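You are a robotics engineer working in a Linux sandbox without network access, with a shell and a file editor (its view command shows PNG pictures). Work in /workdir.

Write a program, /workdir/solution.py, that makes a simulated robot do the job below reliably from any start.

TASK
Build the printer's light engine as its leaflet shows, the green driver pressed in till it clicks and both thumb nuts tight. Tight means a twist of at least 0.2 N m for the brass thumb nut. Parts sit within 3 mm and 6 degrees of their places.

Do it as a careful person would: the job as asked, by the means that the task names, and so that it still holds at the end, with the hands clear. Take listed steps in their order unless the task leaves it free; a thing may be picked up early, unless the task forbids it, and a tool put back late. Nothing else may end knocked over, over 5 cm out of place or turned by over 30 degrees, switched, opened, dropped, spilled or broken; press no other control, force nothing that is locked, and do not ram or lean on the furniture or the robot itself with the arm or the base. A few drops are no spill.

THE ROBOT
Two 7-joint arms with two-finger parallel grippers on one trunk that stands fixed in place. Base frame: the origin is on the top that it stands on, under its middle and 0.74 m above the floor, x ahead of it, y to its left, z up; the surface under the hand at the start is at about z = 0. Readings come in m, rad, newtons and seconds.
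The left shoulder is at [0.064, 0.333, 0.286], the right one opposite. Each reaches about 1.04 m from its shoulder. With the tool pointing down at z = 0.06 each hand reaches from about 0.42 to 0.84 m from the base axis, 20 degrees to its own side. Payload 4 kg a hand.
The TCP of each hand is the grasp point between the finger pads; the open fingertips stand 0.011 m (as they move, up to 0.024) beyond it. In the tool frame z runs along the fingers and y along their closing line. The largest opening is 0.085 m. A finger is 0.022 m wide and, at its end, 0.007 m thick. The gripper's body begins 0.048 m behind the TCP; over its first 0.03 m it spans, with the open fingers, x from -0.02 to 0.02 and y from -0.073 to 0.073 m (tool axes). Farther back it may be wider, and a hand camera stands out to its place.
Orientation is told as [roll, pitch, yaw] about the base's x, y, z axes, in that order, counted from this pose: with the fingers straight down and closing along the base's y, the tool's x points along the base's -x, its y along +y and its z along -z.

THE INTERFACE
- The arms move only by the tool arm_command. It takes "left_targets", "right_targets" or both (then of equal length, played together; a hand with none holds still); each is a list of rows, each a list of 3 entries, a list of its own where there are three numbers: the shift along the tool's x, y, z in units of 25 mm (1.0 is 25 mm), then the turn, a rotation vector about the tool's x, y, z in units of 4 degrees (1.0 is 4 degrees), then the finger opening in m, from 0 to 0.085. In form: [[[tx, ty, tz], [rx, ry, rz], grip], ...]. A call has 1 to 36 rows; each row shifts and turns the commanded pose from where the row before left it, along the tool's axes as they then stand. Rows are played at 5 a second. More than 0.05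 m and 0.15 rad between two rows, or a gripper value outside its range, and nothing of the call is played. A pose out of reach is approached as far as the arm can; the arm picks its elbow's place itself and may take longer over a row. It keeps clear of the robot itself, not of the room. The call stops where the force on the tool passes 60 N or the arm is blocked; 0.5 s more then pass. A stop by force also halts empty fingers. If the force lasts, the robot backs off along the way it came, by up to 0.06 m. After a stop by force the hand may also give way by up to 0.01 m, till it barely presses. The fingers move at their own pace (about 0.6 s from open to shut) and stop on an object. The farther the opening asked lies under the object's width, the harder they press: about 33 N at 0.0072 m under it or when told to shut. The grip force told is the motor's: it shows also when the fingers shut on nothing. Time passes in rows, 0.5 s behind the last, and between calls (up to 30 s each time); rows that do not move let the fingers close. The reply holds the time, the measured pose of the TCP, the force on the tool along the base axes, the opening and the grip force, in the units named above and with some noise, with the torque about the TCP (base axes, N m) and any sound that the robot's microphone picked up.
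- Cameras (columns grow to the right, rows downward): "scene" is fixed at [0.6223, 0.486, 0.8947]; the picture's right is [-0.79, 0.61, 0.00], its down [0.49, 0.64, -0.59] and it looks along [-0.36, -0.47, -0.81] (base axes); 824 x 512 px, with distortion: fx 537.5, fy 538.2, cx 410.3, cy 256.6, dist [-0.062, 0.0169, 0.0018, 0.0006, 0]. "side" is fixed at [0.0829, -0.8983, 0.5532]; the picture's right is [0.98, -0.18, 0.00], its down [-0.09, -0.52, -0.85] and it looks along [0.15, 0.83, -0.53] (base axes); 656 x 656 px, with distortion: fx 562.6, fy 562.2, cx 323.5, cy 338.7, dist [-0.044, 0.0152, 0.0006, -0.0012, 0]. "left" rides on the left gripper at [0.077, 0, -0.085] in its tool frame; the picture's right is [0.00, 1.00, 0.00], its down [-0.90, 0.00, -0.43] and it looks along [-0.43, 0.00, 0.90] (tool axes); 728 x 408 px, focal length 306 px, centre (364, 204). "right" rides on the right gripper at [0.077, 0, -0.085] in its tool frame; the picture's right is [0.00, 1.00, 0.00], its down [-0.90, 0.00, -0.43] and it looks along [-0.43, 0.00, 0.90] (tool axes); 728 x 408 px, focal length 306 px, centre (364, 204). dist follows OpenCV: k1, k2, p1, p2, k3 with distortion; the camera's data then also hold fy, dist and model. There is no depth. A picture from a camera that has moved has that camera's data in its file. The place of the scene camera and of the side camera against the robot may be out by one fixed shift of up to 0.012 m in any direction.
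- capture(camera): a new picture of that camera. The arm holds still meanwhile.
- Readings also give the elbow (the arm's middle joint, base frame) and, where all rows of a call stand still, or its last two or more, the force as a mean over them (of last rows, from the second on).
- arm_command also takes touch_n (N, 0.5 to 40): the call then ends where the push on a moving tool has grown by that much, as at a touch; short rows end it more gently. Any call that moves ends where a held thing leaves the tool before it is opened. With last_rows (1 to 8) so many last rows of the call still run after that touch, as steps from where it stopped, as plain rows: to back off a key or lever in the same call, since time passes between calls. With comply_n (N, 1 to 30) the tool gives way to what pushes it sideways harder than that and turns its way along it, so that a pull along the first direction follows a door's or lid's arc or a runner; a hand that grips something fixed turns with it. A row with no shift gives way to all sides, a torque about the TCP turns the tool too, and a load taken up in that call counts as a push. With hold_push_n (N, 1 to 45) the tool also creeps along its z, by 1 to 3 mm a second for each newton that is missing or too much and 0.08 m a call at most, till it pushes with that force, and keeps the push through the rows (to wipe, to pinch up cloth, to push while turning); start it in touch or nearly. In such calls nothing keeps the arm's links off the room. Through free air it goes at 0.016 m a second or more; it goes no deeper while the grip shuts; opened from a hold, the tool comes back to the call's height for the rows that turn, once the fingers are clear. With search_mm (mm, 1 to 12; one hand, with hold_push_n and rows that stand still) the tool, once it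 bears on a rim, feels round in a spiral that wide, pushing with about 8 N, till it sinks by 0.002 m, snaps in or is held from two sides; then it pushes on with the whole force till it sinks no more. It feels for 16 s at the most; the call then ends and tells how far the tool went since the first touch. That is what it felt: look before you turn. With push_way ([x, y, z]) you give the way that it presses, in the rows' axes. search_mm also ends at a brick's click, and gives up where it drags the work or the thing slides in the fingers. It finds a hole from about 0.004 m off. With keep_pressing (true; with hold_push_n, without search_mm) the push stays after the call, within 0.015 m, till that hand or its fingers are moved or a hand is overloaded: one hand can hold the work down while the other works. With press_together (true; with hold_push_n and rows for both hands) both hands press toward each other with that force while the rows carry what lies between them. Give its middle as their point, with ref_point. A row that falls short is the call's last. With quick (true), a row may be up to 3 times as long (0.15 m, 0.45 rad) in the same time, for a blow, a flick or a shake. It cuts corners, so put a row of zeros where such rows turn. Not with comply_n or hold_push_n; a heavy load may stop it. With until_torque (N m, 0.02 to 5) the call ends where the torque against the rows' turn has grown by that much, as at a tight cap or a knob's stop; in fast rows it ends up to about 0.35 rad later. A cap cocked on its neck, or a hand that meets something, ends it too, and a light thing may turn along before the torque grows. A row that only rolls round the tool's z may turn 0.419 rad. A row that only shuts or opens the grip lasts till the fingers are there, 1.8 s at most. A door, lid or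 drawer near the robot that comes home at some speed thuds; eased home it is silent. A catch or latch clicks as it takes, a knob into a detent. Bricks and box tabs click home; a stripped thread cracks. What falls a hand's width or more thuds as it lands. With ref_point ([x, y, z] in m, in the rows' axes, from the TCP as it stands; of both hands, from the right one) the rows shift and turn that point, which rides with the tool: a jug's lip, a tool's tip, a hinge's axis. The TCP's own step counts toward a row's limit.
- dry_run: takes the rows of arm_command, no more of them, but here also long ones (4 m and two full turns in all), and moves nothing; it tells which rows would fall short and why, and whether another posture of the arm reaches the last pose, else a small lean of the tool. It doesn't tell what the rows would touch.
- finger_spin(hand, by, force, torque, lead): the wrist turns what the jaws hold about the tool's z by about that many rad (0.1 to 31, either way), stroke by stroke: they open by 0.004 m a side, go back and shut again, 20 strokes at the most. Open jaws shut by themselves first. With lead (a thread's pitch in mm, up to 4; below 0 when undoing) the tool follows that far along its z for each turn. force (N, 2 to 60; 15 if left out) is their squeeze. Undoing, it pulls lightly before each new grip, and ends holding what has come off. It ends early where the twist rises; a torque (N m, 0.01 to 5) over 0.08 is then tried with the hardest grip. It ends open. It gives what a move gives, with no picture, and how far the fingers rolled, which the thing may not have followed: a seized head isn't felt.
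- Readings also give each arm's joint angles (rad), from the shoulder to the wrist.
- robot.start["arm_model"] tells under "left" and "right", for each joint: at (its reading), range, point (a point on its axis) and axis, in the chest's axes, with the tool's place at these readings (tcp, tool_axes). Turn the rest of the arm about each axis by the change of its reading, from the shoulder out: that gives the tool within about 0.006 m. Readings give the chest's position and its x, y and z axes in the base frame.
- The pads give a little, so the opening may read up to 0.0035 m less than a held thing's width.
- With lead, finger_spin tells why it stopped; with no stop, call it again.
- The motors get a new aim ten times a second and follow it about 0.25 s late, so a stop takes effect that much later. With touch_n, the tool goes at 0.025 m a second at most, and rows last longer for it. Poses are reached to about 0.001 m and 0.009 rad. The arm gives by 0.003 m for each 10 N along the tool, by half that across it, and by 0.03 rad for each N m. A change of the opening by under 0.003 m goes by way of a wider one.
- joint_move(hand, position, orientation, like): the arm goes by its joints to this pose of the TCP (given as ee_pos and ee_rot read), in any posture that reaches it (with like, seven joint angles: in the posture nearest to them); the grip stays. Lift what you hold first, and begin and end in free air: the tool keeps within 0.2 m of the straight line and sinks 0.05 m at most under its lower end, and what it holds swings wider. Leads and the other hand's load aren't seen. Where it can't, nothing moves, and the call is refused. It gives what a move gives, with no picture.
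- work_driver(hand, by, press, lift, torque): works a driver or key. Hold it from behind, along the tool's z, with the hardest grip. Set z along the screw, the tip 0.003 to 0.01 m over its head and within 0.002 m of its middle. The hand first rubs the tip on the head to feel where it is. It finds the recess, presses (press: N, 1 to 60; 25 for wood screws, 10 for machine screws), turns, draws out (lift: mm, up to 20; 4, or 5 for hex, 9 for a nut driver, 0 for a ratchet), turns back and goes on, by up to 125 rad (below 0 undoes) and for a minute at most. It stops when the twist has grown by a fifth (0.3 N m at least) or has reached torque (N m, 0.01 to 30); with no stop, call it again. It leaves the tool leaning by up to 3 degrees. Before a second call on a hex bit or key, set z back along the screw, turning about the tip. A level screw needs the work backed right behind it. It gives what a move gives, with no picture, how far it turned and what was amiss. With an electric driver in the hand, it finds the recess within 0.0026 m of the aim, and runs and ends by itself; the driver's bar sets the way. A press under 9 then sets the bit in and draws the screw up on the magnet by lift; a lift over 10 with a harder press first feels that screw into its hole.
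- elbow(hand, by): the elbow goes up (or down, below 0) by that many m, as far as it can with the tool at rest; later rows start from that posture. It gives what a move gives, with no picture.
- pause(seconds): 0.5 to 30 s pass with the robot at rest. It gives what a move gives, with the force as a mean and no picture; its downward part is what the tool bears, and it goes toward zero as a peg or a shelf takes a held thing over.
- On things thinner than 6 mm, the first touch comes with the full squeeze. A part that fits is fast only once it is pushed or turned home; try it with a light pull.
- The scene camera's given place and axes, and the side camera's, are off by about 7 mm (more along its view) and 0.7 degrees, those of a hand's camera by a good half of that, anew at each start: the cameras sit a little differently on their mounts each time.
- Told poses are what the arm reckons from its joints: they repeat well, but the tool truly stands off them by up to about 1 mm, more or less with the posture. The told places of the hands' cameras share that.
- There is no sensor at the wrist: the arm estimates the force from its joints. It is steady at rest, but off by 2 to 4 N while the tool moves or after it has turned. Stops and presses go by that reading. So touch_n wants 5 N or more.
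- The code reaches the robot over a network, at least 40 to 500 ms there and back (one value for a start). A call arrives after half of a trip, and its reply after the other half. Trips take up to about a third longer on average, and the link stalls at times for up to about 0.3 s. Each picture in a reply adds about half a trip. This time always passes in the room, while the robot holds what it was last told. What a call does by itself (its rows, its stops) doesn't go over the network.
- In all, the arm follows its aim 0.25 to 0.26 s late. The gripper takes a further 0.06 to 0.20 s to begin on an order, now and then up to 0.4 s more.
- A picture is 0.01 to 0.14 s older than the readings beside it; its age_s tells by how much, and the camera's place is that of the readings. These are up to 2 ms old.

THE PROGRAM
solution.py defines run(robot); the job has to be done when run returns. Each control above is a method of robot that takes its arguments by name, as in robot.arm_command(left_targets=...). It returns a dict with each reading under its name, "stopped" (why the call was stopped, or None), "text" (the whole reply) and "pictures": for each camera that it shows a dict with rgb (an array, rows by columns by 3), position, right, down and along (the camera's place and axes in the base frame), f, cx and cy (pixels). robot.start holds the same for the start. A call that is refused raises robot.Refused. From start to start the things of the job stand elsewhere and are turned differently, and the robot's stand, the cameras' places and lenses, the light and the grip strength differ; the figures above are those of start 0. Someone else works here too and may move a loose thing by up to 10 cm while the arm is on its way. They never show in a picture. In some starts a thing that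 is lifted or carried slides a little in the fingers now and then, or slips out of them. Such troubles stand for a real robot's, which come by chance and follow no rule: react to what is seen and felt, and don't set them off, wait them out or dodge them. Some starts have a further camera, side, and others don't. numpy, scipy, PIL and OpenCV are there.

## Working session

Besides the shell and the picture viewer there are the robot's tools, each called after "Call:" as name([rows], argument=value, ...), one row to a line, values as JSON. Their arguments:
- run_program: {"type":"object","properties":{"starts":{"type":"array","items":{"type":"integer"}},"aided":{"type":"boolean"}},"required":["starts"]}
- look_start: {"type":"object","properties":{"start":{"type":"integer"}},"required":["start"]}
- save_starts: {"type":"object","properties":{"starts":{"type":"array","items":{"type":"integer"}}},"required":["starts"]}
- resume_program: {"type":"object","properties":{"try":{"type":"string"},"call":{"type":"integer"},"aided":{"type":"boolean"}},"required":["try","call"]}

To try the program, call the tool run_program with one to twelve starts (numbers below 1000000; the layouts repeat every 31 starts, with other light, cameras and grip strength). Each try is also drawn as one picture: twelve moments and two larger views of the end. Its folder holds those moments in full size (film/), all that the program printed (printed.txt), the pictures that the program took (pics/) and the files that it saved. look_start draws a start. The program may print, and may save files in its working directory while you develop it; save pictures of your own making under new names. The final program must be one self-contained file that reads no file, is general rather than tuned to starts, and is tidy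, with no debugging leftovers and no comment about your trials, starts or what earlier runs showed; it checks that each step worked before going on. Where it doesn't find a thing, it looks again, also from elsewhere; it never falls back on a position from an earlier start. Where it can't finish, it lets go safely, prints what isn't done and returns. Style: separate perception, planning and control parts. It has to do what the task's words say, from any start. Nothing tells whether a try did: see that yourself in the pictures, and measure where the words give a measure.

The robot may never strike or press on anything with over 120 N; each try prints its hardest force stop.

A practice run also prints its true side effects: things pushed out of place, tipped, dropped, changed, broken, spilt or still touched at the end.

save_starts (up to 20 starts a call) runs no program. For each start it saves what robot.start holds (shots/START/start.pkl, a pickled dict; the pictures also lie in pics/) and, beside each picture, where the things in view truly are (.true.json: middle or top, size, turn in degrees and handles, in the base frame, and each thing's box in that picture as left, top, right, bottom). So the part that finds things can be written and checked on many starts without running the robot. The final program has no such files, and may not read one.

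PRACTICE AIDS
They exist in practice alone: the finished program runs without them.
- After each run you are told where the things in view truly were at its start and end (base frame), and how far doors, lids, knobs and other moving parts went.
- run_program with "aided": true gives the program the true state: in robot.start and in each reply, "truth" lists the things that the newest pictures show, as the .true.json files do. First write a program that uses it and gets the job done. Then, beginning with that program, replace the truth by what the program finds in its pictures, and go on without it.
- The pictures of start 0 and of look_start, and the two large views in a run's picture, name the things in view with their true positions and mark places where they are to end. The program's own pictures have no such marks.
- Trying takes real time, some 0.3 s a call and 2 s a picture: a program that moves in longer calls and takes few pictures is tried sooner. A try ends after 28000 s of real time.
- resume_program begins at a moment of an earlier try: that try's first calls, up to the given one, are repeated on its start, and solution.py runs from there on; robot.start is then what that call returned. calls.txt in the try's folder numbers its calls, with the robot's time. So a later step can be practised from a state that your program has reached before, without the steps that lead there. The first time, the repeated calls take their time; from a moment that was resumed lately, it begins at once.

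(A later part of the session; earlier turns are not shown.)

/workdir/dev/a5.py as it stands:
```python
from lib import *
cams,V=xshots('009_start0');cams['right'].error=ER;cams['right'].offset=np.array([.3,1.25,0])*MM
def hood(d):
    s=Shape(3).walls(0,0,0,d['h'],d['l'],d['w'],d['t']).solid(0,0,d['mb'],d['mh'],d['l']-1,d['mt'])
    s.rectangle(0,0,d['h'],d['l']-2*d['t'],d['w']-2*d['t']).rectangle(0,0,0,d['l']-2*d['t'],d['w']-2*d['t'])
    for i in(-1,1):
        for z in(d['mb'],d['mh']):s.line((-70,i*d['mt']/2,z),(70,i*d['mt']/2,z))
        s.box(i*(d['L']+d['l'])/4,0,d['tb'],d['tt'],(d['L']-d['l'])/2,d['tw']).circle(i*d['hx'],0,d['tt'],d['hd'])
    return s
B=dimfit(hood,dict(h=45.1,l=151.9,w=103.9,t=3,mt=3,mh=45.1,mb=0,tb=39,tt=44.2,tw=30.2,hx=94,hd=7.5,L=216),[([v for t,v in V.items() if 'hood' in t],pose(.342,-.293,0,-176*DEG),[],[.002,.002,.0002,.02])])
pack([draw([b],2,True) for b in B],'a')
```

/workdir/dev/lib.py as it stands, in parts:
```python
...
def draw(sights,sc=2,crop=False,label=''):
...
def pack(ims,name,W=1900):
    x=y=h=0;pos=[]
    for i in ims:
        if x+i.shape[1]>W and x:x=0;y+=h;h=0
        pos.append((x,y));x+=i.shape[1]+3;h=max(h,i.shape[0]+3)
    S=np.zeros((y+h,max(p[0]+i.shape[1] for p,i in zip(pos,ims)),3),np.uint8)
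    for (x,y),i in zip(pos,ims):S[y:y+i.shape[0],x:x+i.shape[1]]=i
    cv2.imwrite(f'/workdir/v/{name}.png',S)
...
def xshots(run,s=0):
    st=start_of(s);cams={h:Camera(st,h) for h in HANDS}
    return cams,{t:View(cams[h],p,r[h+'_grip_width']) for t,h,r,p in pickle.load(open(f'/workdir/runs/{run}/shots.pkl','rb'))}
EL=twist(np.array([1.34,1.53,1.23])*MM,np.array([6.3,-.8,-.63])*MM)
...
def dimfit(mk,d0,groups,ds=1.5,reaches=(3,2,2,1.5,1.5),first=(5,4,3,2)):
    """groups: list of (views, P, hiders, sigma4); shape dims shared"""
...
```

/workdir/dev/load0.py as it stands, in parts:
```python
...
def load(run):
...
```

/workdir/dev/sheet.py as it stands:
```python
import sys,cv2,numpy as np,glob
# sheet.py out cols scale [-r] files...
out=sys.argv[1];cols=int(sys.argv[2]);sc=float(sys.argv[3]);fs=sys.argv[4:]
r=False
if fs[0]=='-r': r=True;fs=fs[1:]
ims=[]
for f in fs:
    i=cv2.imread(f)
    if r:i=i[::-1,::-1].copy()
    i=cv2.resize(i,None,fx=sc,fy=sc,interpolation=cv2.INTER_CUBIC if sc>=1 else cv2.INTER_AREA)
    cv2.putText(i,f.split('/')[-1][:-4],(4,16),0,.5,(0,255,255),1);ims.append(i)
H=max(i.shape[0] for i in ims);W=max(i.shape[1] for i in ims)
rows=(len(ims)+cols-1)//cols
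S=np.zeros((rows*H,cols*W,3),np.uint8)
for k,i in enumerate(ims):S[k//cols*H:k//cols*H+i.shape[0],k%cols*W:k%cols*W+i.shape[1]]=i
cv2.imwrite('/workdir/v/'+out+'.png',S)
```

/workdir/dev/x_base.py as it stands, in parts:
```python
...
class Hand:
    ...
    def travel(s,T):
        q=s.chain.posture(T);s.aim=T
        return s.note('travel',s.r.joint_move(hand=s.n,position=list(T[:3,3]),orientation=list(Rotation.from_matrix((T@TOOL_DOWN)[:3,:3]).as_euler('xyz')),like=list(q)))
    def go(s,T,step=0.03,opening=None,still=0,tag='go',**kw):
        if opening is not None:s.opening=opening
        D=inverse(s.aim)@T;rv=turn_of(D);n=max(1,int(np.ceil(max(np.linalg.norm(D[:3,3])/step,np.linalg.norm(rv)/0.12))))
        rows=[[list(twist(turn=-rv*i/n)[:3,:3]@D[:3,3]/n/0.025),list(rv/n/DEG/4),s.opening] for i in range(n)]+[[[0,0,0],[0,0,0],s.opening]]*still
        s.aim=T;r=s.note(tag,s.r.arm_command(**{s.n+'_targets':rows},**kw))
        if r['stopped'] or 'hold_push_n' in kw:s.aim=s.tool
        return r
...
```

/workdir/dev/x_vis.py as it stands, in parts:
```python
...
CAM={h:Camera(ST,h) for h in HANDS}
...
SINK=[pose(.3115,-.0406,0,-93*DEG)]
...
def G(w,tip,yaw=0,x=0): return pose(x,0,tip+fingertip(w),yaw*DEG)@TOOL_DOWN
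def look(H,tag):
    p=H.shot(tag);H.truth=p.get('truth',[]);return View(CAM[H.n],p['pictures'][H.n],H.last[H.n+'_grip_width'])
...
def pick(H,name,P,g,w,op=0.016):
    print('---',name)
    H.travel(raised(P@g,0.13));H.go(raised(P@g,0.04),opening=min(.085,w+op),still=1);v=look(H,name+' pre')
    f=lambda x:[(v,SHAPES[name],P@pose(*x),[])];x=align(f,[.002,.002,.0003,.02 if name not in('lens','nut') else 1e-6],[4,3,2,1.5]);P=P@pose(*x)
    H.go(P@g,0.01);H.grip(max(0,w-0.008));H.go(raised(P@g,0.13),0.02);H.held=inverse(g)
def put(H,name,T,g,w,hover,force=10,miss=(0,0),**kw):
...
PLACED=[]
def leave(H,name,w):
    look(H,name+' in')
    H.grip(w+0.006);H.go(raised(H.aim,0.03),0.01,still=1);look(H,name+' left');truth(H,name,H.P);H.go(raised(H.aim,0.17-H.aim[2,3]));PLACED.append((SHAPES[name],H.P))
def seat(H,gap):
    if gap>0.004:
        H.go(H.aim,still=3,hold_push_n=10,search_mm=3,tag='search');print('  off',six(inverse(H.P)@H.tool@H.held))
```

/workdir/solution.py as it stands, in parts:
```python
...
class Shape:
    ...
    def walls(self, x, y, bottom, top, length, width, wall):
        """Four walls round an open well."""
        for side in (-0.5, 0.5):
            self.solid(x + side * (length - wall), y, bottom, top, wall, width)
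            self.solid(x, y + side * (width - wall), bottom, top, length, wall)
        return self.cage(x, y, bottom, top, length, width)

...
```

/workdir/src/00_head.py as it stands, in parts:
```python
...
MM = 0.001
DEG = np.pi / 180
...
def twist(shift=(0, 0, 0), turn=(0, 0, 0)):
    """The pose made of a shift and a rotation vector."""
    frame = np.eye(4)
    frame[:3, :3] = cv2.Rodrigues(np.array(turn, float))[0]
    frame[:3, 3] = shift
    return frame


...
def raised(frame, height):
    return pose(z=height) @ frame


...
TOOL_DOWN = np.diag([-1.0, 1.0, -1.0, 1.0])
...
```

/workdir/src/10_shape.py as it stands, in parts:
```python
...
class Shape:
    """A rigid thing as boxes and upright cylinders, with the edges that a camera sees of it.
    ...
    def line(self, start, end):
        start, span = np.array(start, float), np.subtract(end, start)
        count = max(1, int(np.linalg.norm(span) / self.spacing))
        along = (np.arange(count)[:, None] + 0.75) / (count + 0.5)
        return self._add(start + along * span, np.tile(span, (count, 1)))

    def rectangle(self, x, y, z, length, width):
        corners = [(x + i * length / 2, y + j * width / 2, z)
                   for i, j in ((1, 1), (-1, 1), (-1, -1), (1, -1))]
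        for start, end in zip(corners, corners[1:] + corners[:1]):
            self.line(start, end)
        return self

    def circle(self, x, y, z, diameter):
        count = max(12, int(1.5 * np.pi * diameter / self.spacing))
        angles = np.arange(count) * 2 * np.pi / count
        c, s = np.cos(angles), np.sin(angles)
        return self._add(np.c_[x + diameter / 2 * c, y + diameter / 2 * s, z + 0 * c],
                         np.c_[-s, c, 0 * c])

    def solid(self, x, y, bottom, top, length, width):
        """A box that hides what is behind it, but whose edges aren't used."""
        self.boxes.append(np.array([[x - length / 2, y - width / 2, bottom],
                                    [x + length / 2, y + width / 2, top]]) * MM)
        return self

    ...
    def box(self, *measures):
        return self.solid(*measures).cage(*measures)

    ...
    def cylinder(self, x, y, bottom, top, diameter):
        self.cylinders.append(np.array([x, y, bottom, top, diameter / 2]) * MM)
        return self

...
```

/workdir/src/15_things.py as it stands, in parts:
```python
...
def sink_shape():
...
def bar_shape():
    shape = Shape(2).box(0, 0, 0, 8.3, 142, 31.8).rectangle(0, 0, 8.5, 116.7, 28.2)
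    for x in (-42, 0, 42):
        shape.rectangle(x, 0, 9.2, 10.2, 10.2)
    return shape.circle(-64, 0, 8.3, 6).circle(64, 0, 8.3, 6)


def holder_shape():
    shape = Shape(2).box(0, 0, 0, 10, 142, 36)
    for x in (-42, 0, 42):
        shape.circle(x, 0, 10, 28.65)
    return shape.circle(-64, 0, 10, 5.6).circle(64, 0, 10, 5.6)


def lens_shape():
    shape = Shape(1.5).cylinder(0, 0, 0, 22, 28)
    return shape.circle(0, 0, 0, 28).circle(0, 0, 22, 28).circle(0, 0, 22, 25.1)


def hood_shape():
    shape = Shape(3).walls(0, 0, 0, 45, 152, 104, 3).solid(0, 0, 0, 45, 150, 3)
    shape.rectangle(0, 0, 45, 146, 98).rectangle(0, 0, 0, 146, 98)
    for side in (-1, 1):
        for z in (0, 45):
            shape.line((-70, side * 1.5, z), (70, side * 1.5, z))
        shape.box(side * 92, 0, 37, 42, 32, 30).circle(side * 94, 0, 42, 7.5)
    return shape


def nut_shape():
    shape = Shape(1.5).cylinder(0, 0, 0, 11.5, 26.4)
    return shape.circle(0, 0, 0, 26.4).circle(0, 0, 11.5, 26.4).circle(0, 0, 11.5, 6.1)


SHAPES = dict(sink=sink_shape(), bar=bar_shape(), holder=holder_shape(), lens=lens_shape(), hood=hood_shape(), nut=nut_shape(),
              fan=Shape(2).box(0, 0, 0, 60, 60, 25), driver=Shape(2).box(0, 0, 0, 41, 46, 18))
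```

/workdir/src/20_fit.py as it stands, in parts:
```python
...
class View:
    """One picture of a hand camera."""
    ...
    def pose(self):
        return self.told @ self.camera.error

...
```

View /workdir/v/a.png

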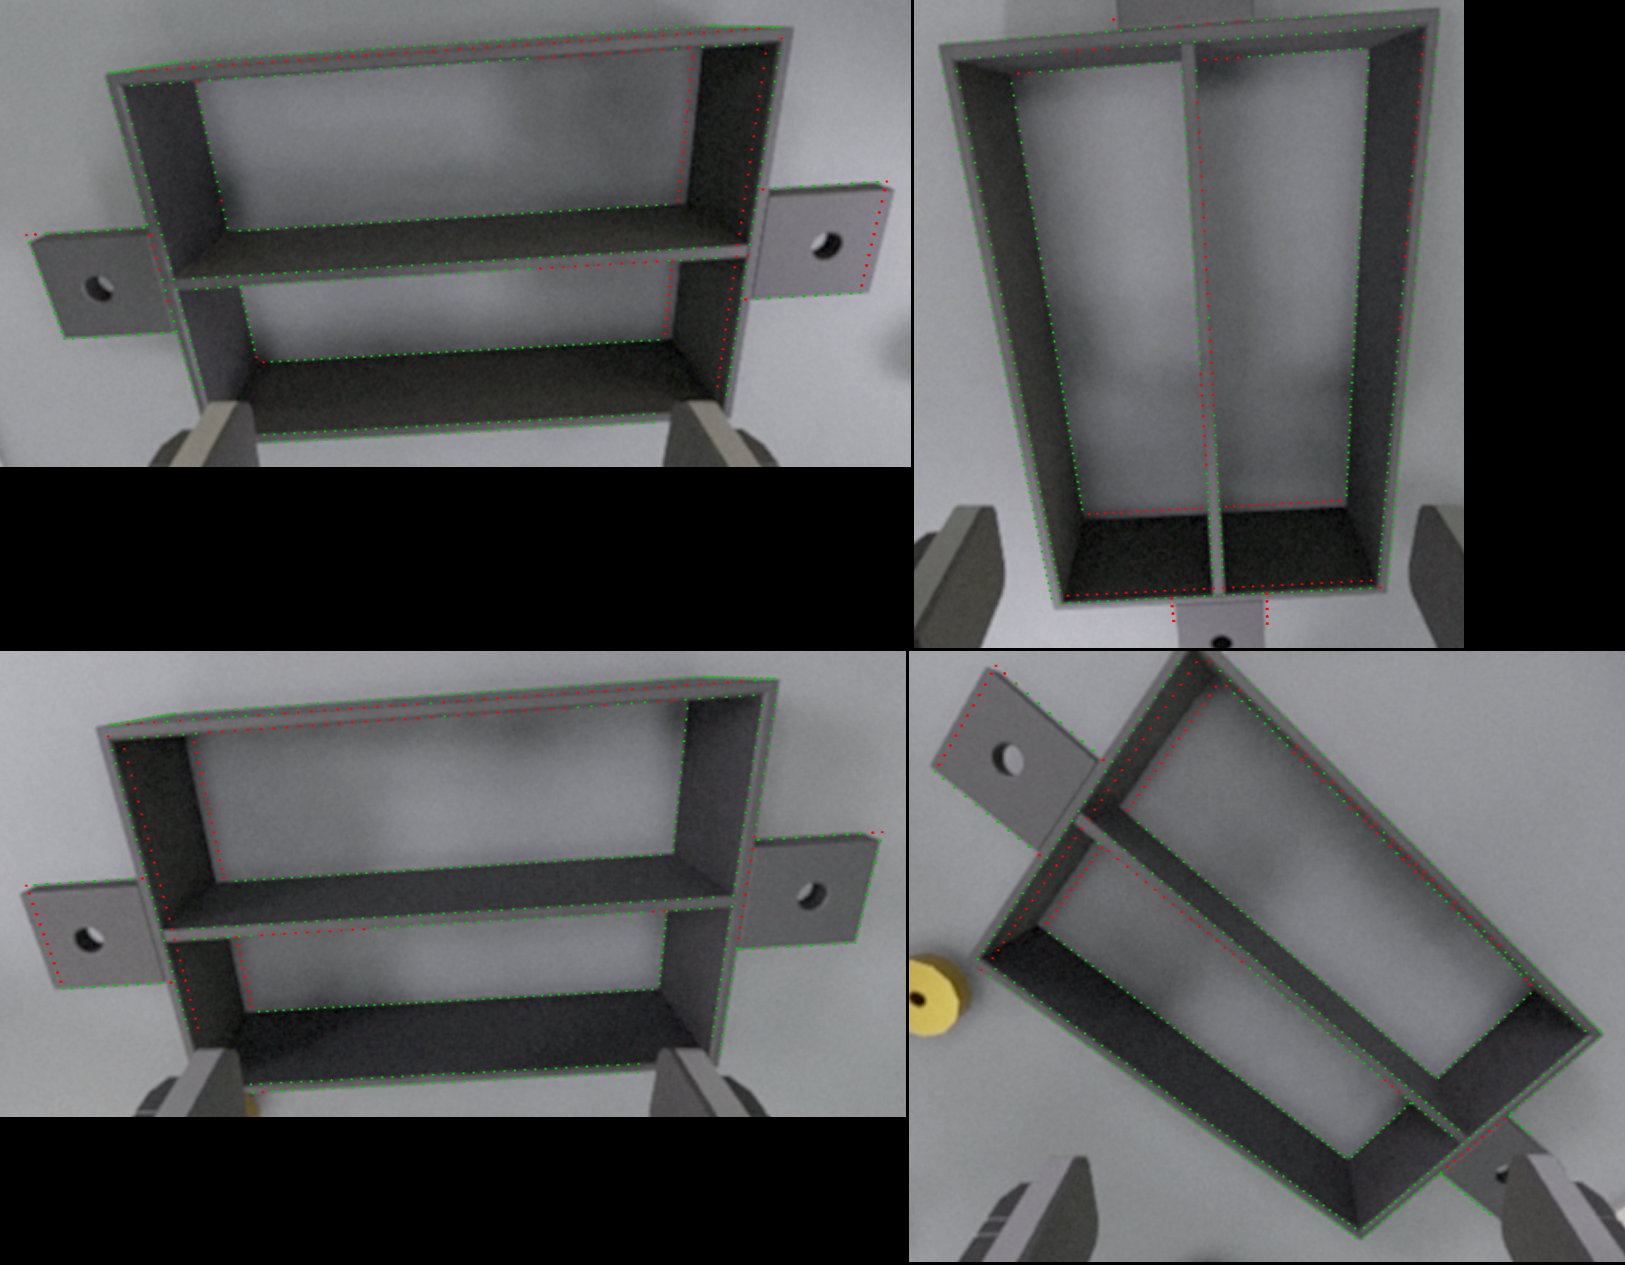

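```bash
cd /workdir/dev && sed -i "s/l=151.9,w=103.9,t=3,mt=3,mh=45.1,mb=0,tb=39,tt=44.2/l=154.3,w=103.9,t=3,mt=3,mh=45.1,mb=0,tb=40,tt=45.1/; s/(d\['L'\]-d\['l'\])\/2,d\['tw'\])/(d['L']-d['l'])\/2,d['tw'])/" a5.py && python3 a5.py
```

```text
agree 0.77 [ 0.4  0.3  0.2 -5.8] h 44.40(0.07); l 154.31(0.15); w 104.13(0.10); t 2.69(0.02); mt 2.97(0.04); mh 44.68(0.10); mb 4.60(0.15); tb 41.48(0.33); tt 44.23(0.12); tw 29.93(0.16); hx 94.32(0.12); hd 7.33(0.09); L 216.59(0.26)
```

View /workdir/v/a.png

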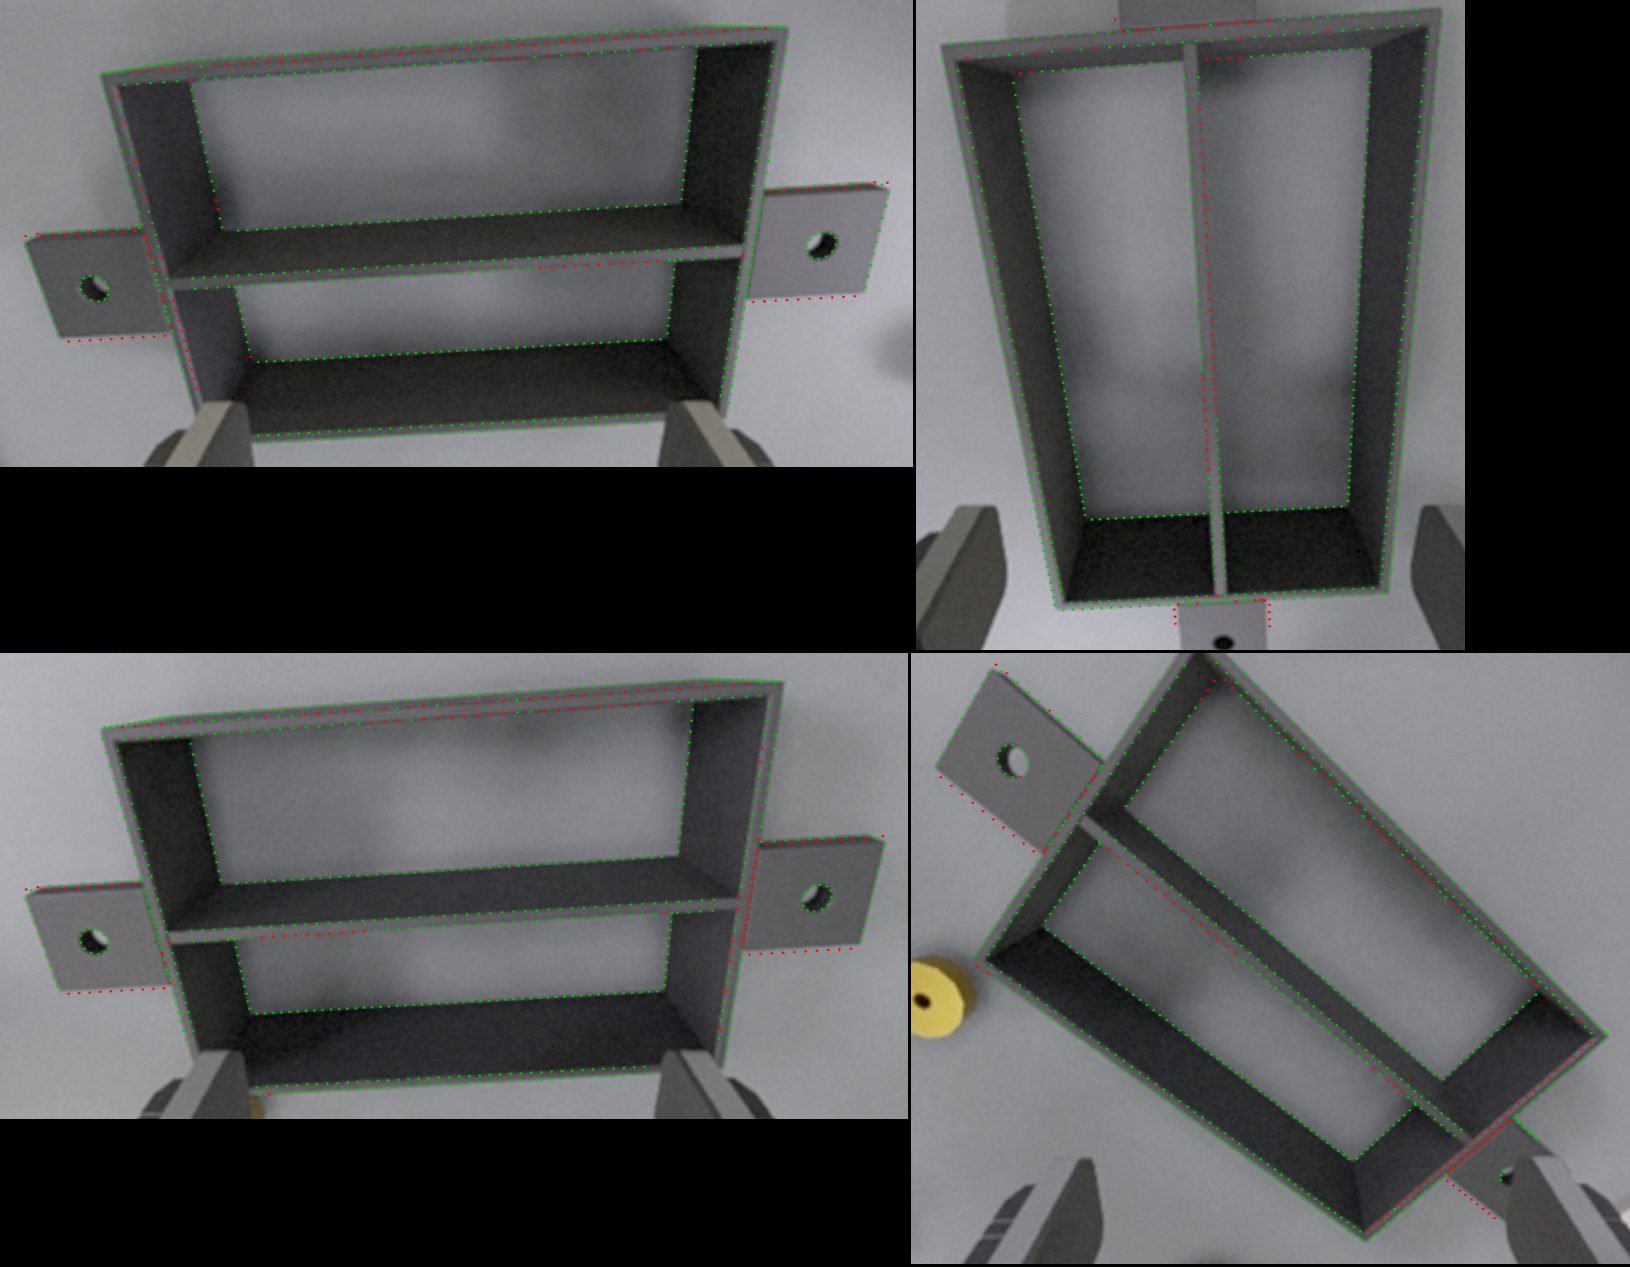

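```bash
cd /workdir/dev && sed -i "s/mb=0,tb=40,tt=45.1,tw=30.2/mb=4.6,tb=40,tt=44.4,tw=28.2/" a5.py && python3 a5.py; cat > a6.py <<'EOF'
from lib import *
from load0 import load
cams,V=xshots('008_start0');_,W=xshots('007_start0');c=cams['left'];c.error=EL;c.offset=np.array([.3,1.25,0])*MM
for v in W.values():v.camera=c
O=[View(c,s[4],.085) for s in load('004_start0')[:12]];O3=[View(c,s[4],.085) for s in load('003_start0')]
sg=[.002,.002,.0002,.02];ims=[]
def drv(d):
    s=Shape(1.7).box(0,0,d['b'],d['h'],d['l'],d['w']).solid(0,0,1,d['h2'],d['l2'],d['w2']).rectangle(0,0,d['h2'],d['l2'],d['w2'])
    for k in(-1,1):
        y=k*d['w']/2;a=d['ll']/2
        s.line((-a,y,d['z0']),(a,y,d['z0'])).line((-a,y,d['z1']),(a,y,d['z1'])).line((-a,y,d['z0']),(-a,y,d['z1'])).line((a,y,d['z0']),(a,y,d['z1']))
    return s
B=dimfit(drv,dict(b=0,h=40.9,l=46.1,w=18,h2=42,l2=44.3,w2=16,ll=40,z0=13,z1=35.3),[([V['bar pre'],V['driver pre'],W['bar pre'],W['bar gripped'],O[1],O[2],O[3]],pose(.316,.321,0,-25*DEG),[],sg),([W['driver gripped']],pose(.316,.321,0,-25*DEG),[],sg)])
ims+=[draw([b],3,True) for b in B]
def fan(d):
    return Shape(1.7).box(0,0,d['b'],d['h'],d['l'],d['w'])
B=dimfit(fan,dict(b=0,h=60,l=60,w=25),[([V['holder pre'],V['fan pre'],O[9],O[10],O[11]],pose(.542,.234,0,18*DEG),[],sg),([W['fan gripped']],pose(.542,.234,0,18*DEG),[],sg)])
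ims+=[draw([b],2,True) for b in B]
def lens(d): return Shape(1.5).cylinder(0,0,0,d['h'],d['d']).circle(0,0,d['b'],d['d']).circle(0,0,d['h'],d['d']).circle(0,0,d['h']+.01,d['id'])
sg[3]=1e-6
B=dimfit(lens,dict(h=22,b=0,d=28.3,id=25.1),[([V['lens pre'],O[7],O[8],O3[9],O3[11]],pose(.469,.062),[],sg),([W['lens gripped']],pose(.469,.062),[],sg),([V['driver hover'],V['bar in'],V['holder in'],O3[11]],pose(.162,-.024),[],sg)],first=(3,3,2))
ims+=[draw([b],4,True) for b in B]
pack(ims,'a')
EOF
python3 a6.py
```

```text
agree 0.81 [ 0.4  0.3  0.2 -5.7] h 44.39(0.07); l 154.38(0.15); w 104.16(0.10); t 2.71(0.02); mt 2.98(0.04); mh 44.69(0.10); mb 4.65(0.15); tb 37.48(0.23); tt 44.66(0.10); tw 27.68(0.07); hx 94.14(0.12); hd 7.38(0.09); L 216.08(0.24)
agree 0.84 [-0.  -0.1  0.1 -8.5 -0.   0.3  0.1 -5.3] b 2.26(0.21); h 41.32(0.19); l 45.93(0.05); w 18.06(0.04); h2 42.34(0.19); l2 45.62(0.08); w2 16.06(0.04); ll 40.24(0.06); z0 16.91(0.20); z1 37.21(0.19)
agree 0.91 [-0.5 -0.3 -0.  -6.9 -0.2  0.1  0.  -2.3] b 1.02(0.26); h 60.30(0.22); l 59.38(0.07); w 24.68(0.04)
agree 0.76 [-0.1 -0.3 -0.1 -0.  -0.3  0.1  0.1  0.   0.4  0.1  0.   0. ] h 23.25(0.17); b 2.40(0.19); d 28.14(0.03); id 24.98(0.04)
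```

View /workdir/v/a.png

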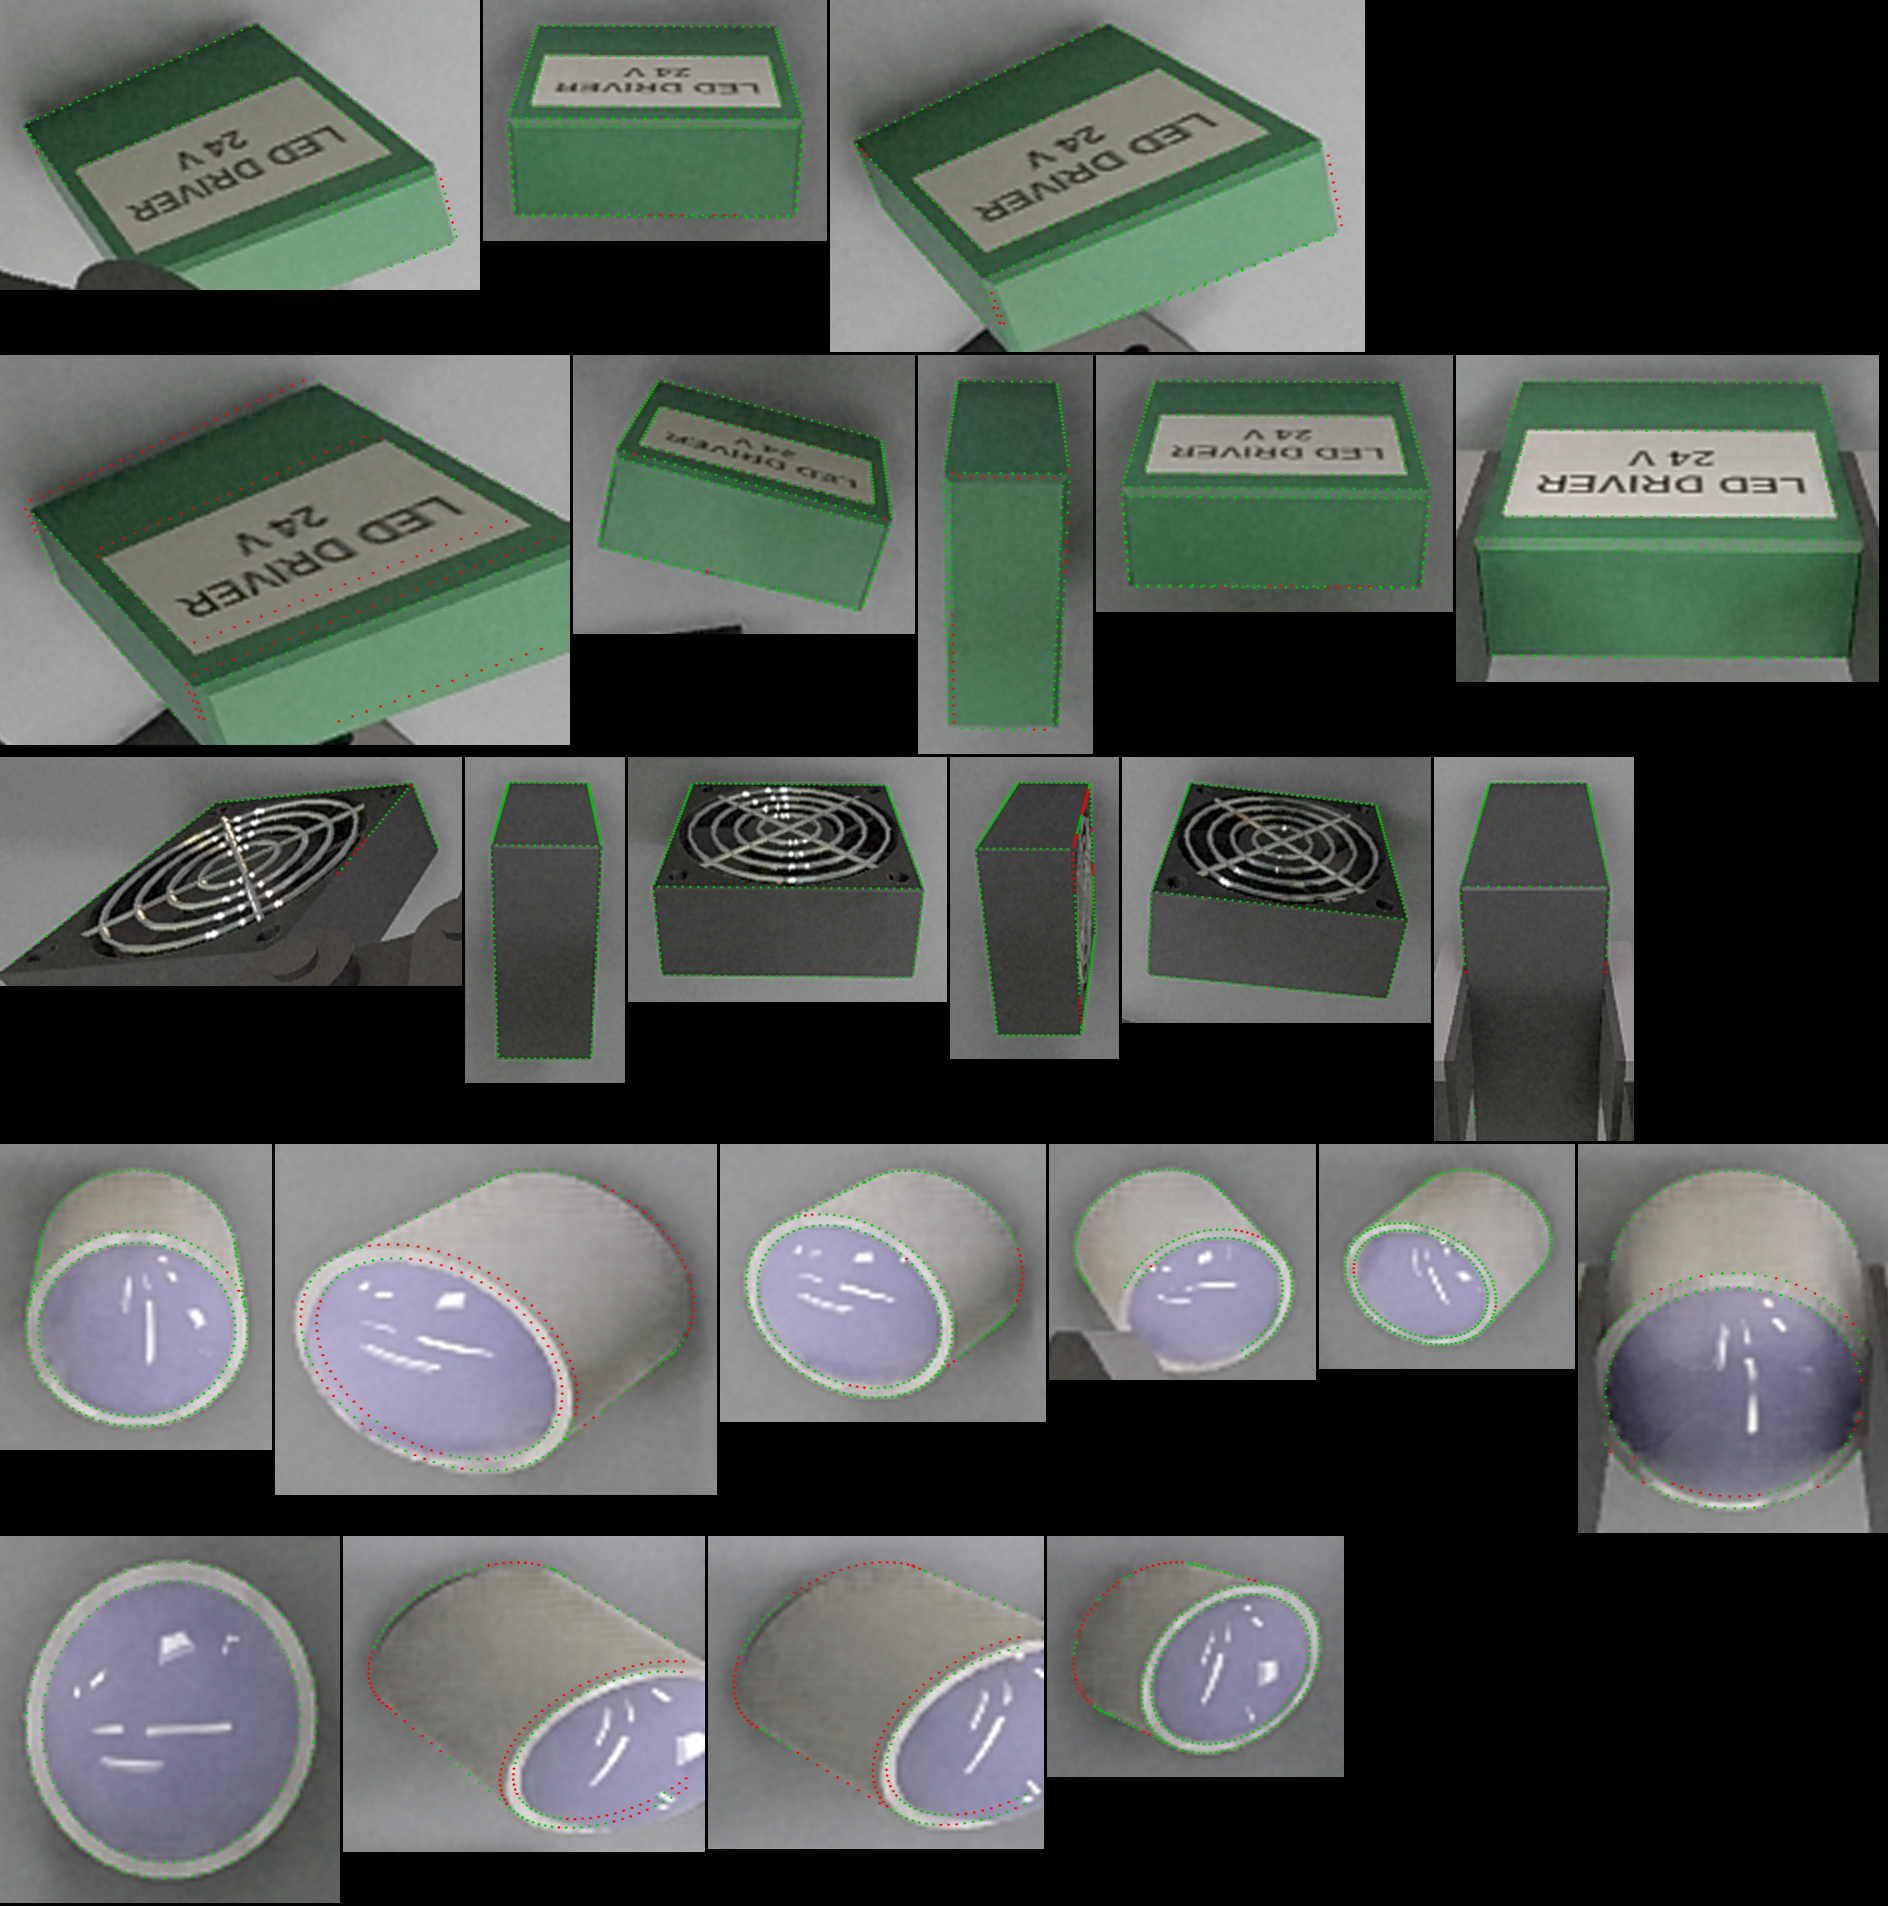

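```bash
cd /workdir/dev && sed -i "s/dict(h=22,b=0,d=28.3/dict(h=24.2,b=2,d=28.3/" a6.py && python3 a6.py | tail -1
cd /workdir && python3 - <<'EOF'
s=open('src/15_things.py').read()
a=s.index('def lens_shape');
s=s[:a]+'''def lens_shape():
    shape = Shape(1.5).cylinder(0, 0, 2, 24, 28)
    return shape.circle(0, 0, 2.2, 28).circle(0, 0, 24, 28).circle(0, 0, 24, 25)


def fan_shape():
    return Shape(2).box(0, 0, 0.6, 60, 59.5, 24.7)


def driver_shape():
    shape = Shape(2).box(0, 0, 2, 41.1, 46, 18)
    for side in (-9, 9):
        label = [(-20.1, side, 16.9), (20.1, side, 16.9), (20.1, side, 37.1), (-20.1, side, 37.1)]
        for start, end in zip(label, label[1:] + label[:1]):
            shape.line(start, end)
    return shape


def hood_shape():
    shape = Shape(3).walls(0, 0, 0, 44.6, 154.3, 104.1, 2.7).solid(0, 0, 4.8, 44.8, 150, 3)
    shape.rectangle(0, 0, 44.6, 148.8, 98.6).rectangle(0, 0, 0.2, 148.8, 98.6)
    for side in (-1, 1):
        for z in (4.8, 44.8):
            shape.line((-72, side * 1.5, z), (72, side * 1.5, z))
        shape.solid(side * 92.5, 0, 38, 44.8, 31, 27.7).circle(side * 94, 0, 44.8, 7.4)
        for z in (38, 44.8):
            shape.line((side * 108, -13.85, z), (side * 108, 13.85, z))
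            for y in (-13.85, 13.85):
                shape.line((side * 78, y, z), (side * 108, y, z))
    return shape


def nut_shape():
    shape = Shape(1.5).cylinder(0, 0, 0, 11.5, 26.4)
    return shape.circle(0, 0, 0, 26.4).circle(0, 0, 11.5, 26.4).circle(0, 0, 11.5, 6.1)


SHAPES = dict(sink=sink_shape(), bar=bar_shape(), holder=holder_shape(), lens=lens_shape(), hood=hood_shape(), nut=nut_shape(),
              fan=fan_shape(), driver=driver_shape())
'''
open('src/15_things.py','w').write(s)
EOF
cat >> dev/x_vis.py <<'EOF'
CAM['right'].error=twist(np.array([-2.84,1.97,-7.67])*MM,np.array([8.7,-1.01,.25])*MM)
EOF
cat > dev/x4.py <<'EOF'
def run(robot):
    R=Hand(robot,'right')
    S=SINK[0]
    for n,T in(('bar',pose(0,.028,.034)),('holder',pose(0,.028,.043)),('lens',pose(0,.028,.0435)),('fan',pose(0,.0795,.006)),('driver',pose(0,-.078,.006))):PLACED.append((SHAPES[n],S@T))
    g=G(.003,.030,0,-.021);pick(R,'hood',pose(.342,-.293,0,4*DEG),g,.003);seat(R,put(R,'hood',pose(0,0,.034,np.pi),g,.003,.020));leave(R,'hood',.003)
    for yaw,z,t in((-90,.03,0),(-180,.03,0),(-250,.035,-30),(-250,.035,25)):
        R.travel(pose(.284,-.497,.14,yaw*DEG)@twist(turn=(0,t*DEG,0))@TOOL_DOWN);R.go(raised(R.aim,z-.14),still=1,opening=.06);look(R,'nut%d%d'%(yaw,t));R.go(raised(R.aim,.1))
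EOF
cat src/00_head.py src/1*.py src/20_fit.py src/30_chain.py dev/x_base.py dev/x_vis.py dev/x4.py > solution.py; tail -3 runs/009_start0/calls.txt
```

```text
agree 0.87 [-0.2 -0.4 -0.2 -0.  -0.3 -0.1  0.   0.   0.4  0.1  0.2  0. ] h 23.73(0.17); b 2.88(0.18); d 28.08(0.03); id 24.92(0.03)
109 218.1 s joint_move
110 219.2 s arm_command
111 219.5 s capture
```

```bash
cd /workdir && sed -i 's/cylinder(0, 0, 2, 24, 28)/cylinder(0, 0, 2.9, 23.8, 28)/; s/circle(0, 0, 2.2, 28).circle(0, 0, 24, 28).circle(0, 0, 24, 25)/circle(0, 0, 2.9, 28).circle(0, 0, 23.8, 28.1).circle(0, 0, 23.8, 24.9)/' src/15_things.py; sed -i 's/(-180,.03,0),(-250,.035,-30),(-250,.035,25)/(-180,.03,0),(-250,.035,25)/' dev/x4.py; cat src/00_head.py src/1*.py src/20_fit.py src/30_chain.py dev/x_base.py dev/x_vis.py dev/x4.py > solution.py
```

```text
(no output)
```

Call:
resume_program(try="009_start0", call=111, aided=true)

```text
start 0: the program crashed; ended at 220 s after 0 calls; force stops 0; side effects: none; picture: runs/010_start0/film.png
truly, at the start (base frame, m): heat sink middle [0.312, -0.04, 0.044], turned -93.0 degrees; lamp bar middle [0.26, 0.425, 0.005], turned 33.0 degrees; lens holder middle [0.232, 0.263, 0.005], turned 179.0 degrees; domed lens middle [0.096, -0.035, 0.015], turned -98.0 degrees; domed lens middle [0.162, -0.024, 0.015], turned -165.0 degrees; domed lens middle [0.151, -0.239, 0.015], turned -21.0 degrees; lamp bar middle [0.042, 0.141, 0.005], turned -75.0 degrees; lens holder middle [0.434, 0.171, 0.005], turned -79.0 degrees; domed lens middle [0.469, 0.062, 0.015], turned 165.0 degrees; domed lens middle [0.14, 0.034, 0.015], turned 91.0 degrees; domed lens middle [0.423, -0.431, 0.015], turned 99.0 degrees; cooling fan middle [0.542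, 0.234, 0.03], turned 18.0 degrees; light hood middle [0.342, -0.293, 0.023], turned -176.0 degrees; driver module middle [0.316, 0.321, 0.021], turned -25.0 degrees; brass thumb nut middle [0.259, -0.39, 0.008], turned 71.0 degrees; brass thumb nut middle [0.284, -0.497, 0.008], turned -103.0 degrees
truly, at the end (base frame, m): heat sink middle [0.312, -0.04, 0.044], turned -93.0 degrees; lamp bar middle [0.34, -0.042, 0.039], turned -93.0 degrees; lens holder middle [0.232, 0.263, 0.005], turned 179.0 degrees; domed lens middle [0.096, -0.035, 0.015], turned -98.0 degrees; domed lens middle [0.162, -0.024, 0.015], turned -165.0 degrees; domed lens middle [0.151, -0.239, 0.015], turned -21.0 degrees; lamp bar middle [0.042, 0.141, 0.005], turned -75.0 degrees; lens holder middle [0.34, -0.042, 0.048], turned -93.0 degrees; domed lens middle [0.34, -0.042, 0.058], turned 163.0 degrees; domed lens middle [0.14, 0.034, 0.015], turned 91.0 degrees; domed lens middle [0.423, -0.431, 0.015], turned 99.0 degrees; cooling fan middle [0.39, -0.044, 0.036], turned 87.0 degrees; light hood middle [0.342, -0.293, 0.023], turned -176.0 degrees; driver module middle [0.234, -0.036, 0.027], turned -93.0 degrees; brass thumb nut middle [0.259, -0.39, 0.008], turned 71.0 degrees; brass thumb nut middle [0.284, -0.497, 0.008], turned -103.0 degrees
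--- hood
Traceback (most recent call last):
  File "solution.py", line 523, in run
    g=G(.003,.030,0,-.021);pick(R,'hood',pose(.342,-.293,0,4*DEG),g,.003);seat(R,put(R,'hood',pose(0,0,.034,np.pi),g,.003,.020));leave(R,'hood',.003)
                           ~~~~^^^^^^^^^^^^^^^^^^^^^^^^^^^^^^^^^^^^^^^^^^
  File "solution.py", line 493, in pick
    H.travel(raised(P@g,0.13));H.go(raised(P@g,0.04),opening=min(.085,w+op),still=1);v=look(H,name+' pre')
    ~~~~~~~~^^^^^^^^^^^^^^^^^^
  File "solution.py", line 465, in travel
    return s.note('travel',s.r.joint_move(hand=s.n,position=list(T[:3,3]),orientation=list(Rotation.from_matrix((T@TOOL_DOWN)[:3,:3]).as_euler('xyz')),like=list(q)))
                                                                                                                                                            ~~~~^^^
TypeError: 'NoneType' object is not iterable
```

```bash
cd /workdir && python3 dev/sheet.py a 3 0.75 $(ls runs/010_start0/pics/*_right.png | tail -n 8)
```

```text
(no output)
```

View /workdir/v/a.png

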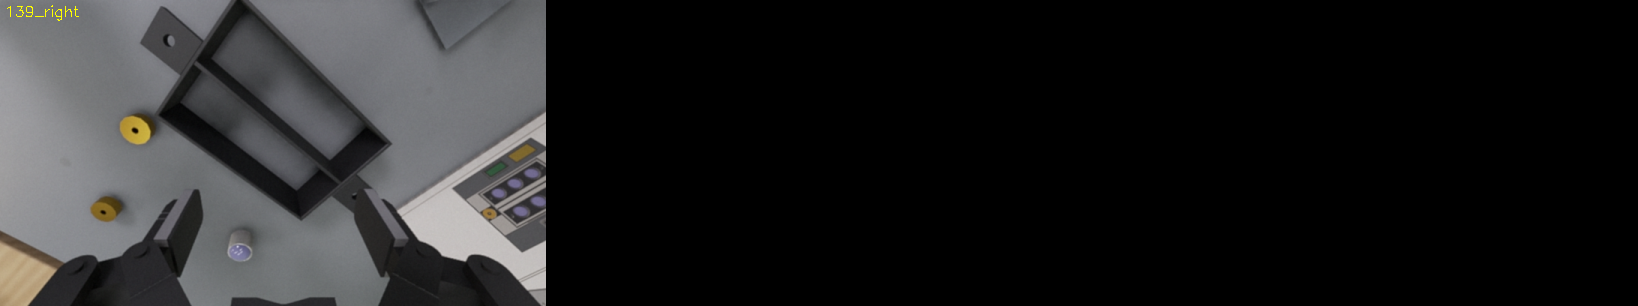

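```bash
cd /workdir && sed -i 's/-.293,0,4\*DEG/-.293,0,184*DEG/' dev/x4.py; cat src/00_head.py src/1*.py src/20_fit.py src/30_chain.py dev/x_base.py dev/x_vis.py dev/x4.py > solution.py
```

```text
(no output)
```

Call:
resume_program(try="009_start0", call=111, aided=true)

```text
start 0: the program crashed; ended at 285 s after 25 calls; force stops 0; side effects: none; picture: runs/011_start0/film.png
truly, at the start (base frame, m): heat sink middle [0.312, -0.04, 0.044], turned -93.0 degrees; lamp bar middle [0.26, 0.425, 0.005], turned 33.0 degrees; lens holder middle [0.232, 0.263, 0.005], turned 179.0 degrees; domed lens middle [0.096, -0.035, 0.015], turned -98.0 degrees; domed lens middle [0.162, -0.024, 0.015], turned -165.0 degrees; domed lens middle [0.151, -0.239, 0.015], turned -21.0 degrees; lamp bar middle [0.042, 0.141, 0.005], turned -75.0 degrees; lens holder middle [0.434, 0.171, 0.005], turned -79.0 degrees; domed lens middle [0.469, 0.062, 0.015], turned 165.0 degrees; domed lens middle [0.14, 0.034, 0.015], turned 91.0 degrees; domed lens middle [0.423, -0.431, 0.015], turned 99.0 degrees; cooling fan middle [0.542, 0.234, 0.03], turned 18.0 degrees; light hood middle [0.342, -0.293, 0.023], turned -176.0 degrees; driver module middle [0.316, 0.321, 0.021], turned -25.0 degrees; brass thumb nut middle [0.259, -0.39, 0.008], turned 71.0 degrees; brass thumb nut middle [0.284, -0.497, 0.008], turned -103.0 degrees
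truly, at the end (base frame, m): heat sink middle [0.312, -0.04, 0.044], turned -93.0 degrees; lamp bar middle [0.34, -0.042, 0.039], turned -93.0 degrees; lens holder middle [0.232, 0.263, 0.005], turned 179.0 degrees; domed lens middle [0.096, -0.035, 0.015], turned -98.0 degrees; domed lens middle [0.162, -0.024, 0.015], turned -165.0 degrees; domed lens middle [0.151, -0.239, 0.015], turned -21.0 degrees; lamp bar middle [0.042, 0.141, 0.005], turned -75.0 degrees; lens holder middle [0.34, -0.042, 0.048], turned -93.0 degrees; domed lens middle [0.34, -0.042, 0.058], turned 163.0 degrees; domed lens middle [0.14, 0.034, 0.015], turned 91.0 degrees; domed lens middle [0.423, -0.431, 0.015], turned 99.0 degrees; cooling fan middle [0.39, -0.044, 0.036], turned 87.0 degrees; light hood middle [0.312, -0.04, 0.057], turned 87.0 degrees; driver module middle [0.234, -0.036, 0.027], turned -93.0 degrees; brass thumb nut middle [0.259, -0.39, 0.008], turned 71.0 degrees; brass thumb nut middle [0.284, -0.497, 0.008], turned -103.0 degrees
0.08  0.27]
r go 246.7 z108.3 err [ 0.2 -0.   0. ] [2. 4. 4.] F [1.8, 1.6, 0.0] [-0.36, 0.21, -0.15] w 0.0027 28.5 None []
  held [-0.69  0.22 -0.14  0.14 -0.1   0.02] 0.611911506086557 sink [-0.3891 -0.361  -0.4634  2.4334] 0.6613280363742158 off [ 0.14 -0.06 20.56  0.27 -0.09  0.14]
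r insert 250.7 z88.1 err [0.7 0.2 3.8] [-0.  2.  4.] F [-0.8, 1.2, 4.0] [-0.28, 0.02, 0.06] w 0.0027 28.2 None []
  off [ 0.31 -0.69  0.04  0.14  0.02  0.09]
r grip 253.2 z88.1 err [0.7 0.1 3.8] [2. 2. 4.] F [0.5, 0.7, -1.8] [-0.12, 0.09, -0.09] w 0.0099 0.1 None []
r go 254.8 z115.2 err [ 0.5 -0.3  0.9] [2. 2. 4.] F [-0.1, 0.3, -4.3] [-0.11, -0.04, -0.04] w 0.0099 0.0 None []
  truth [0.312, -0.04, 0.057] 87.0 0 want [ 0.3112 -0.0402  0.0335] 87.13942612132641
r go 256.6 z171.1 err [ 0.2 -0.   1.1] [2. 2. 6.] F [1.6, 0.9, -2.6] [-0.18, 0.27, 0.08] w 0.0099 0.1 None []
r travel 270.9 z140.3 err [0.4 0.  0.3] [ 3. -2. -0.] F [0.2, 3.1, -2.0] [-0.51, 0.12, 0.03] w 0.0099 0.0 None []
r go 272.8 z29.5 err [ 0.   0.2 -0.5] [ 3. -0. -0.] F [2.8, 1.1, -1.1] [-0.26, 0.4, 0.12] w 0.0603 0.0 None []
r go 275.0 z131.0 err [0.  0.9 1. ] [ 3. -2. -0.] F [1.1, 1.5, -3.3] [-0.31, 0.24, -0.14] w 0.0603 0.1 None []
r travel 280.6 z139.7 err [ 0.4 -0.3 -0.3] [ 0.  2. -2.] F [1.7, 2.9, -4.3] [-0.48, 0.23, -0.02] w 0.0603 0.0 None []
r go 282.4 z29.9 err [ 0.2  0.  -0.1] [ 2.  4. -1.] F [1.4, 1.6, -3.2] [-0.25, 0.17, -0.02] w 0.0603 0.0 None []
r go 284.6 z130.7 err [-0.5  0.1  0.7] [ 0.  0. -2.] F [2.3, 1.6, -3.9] [-0.42, 0.35, -0.07] w 0.0603 0.0 None []
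Traceback (most recent call last):
  File "solution.py", line 525, in run
    R.travel(pose(.284,-.497,.14,yaw*DEG)@twist(turn=(0,t*DEG,0))@TOOL_DOWN);R.go(raised(R.aim,z-.14),still=1,opening=.06);look(R,'nut%d%d'%(yaw,t));R.go(raised(R.aim,.1))
    ~~~~~~~~^^^^^^^^^^^^^^^^^^^^^^^^^^^^^^^^^^^^^^^^^^^^^^^^^^^^^^^^^^^^^^^^
  File "solution.py", line 465, in travel
    return s.note('travel',s.r.joint_move(hand=s.n,position=list(T[:3,3]),orientation=list(Rotation.from_matrix((T@TOOL_DOWN)[:3,:3]).as_euler('xyz')),like=list(q)))
                                                                                                                                                            ~~~~^^^
TypeError: 'NoneType' object is not iterable
```

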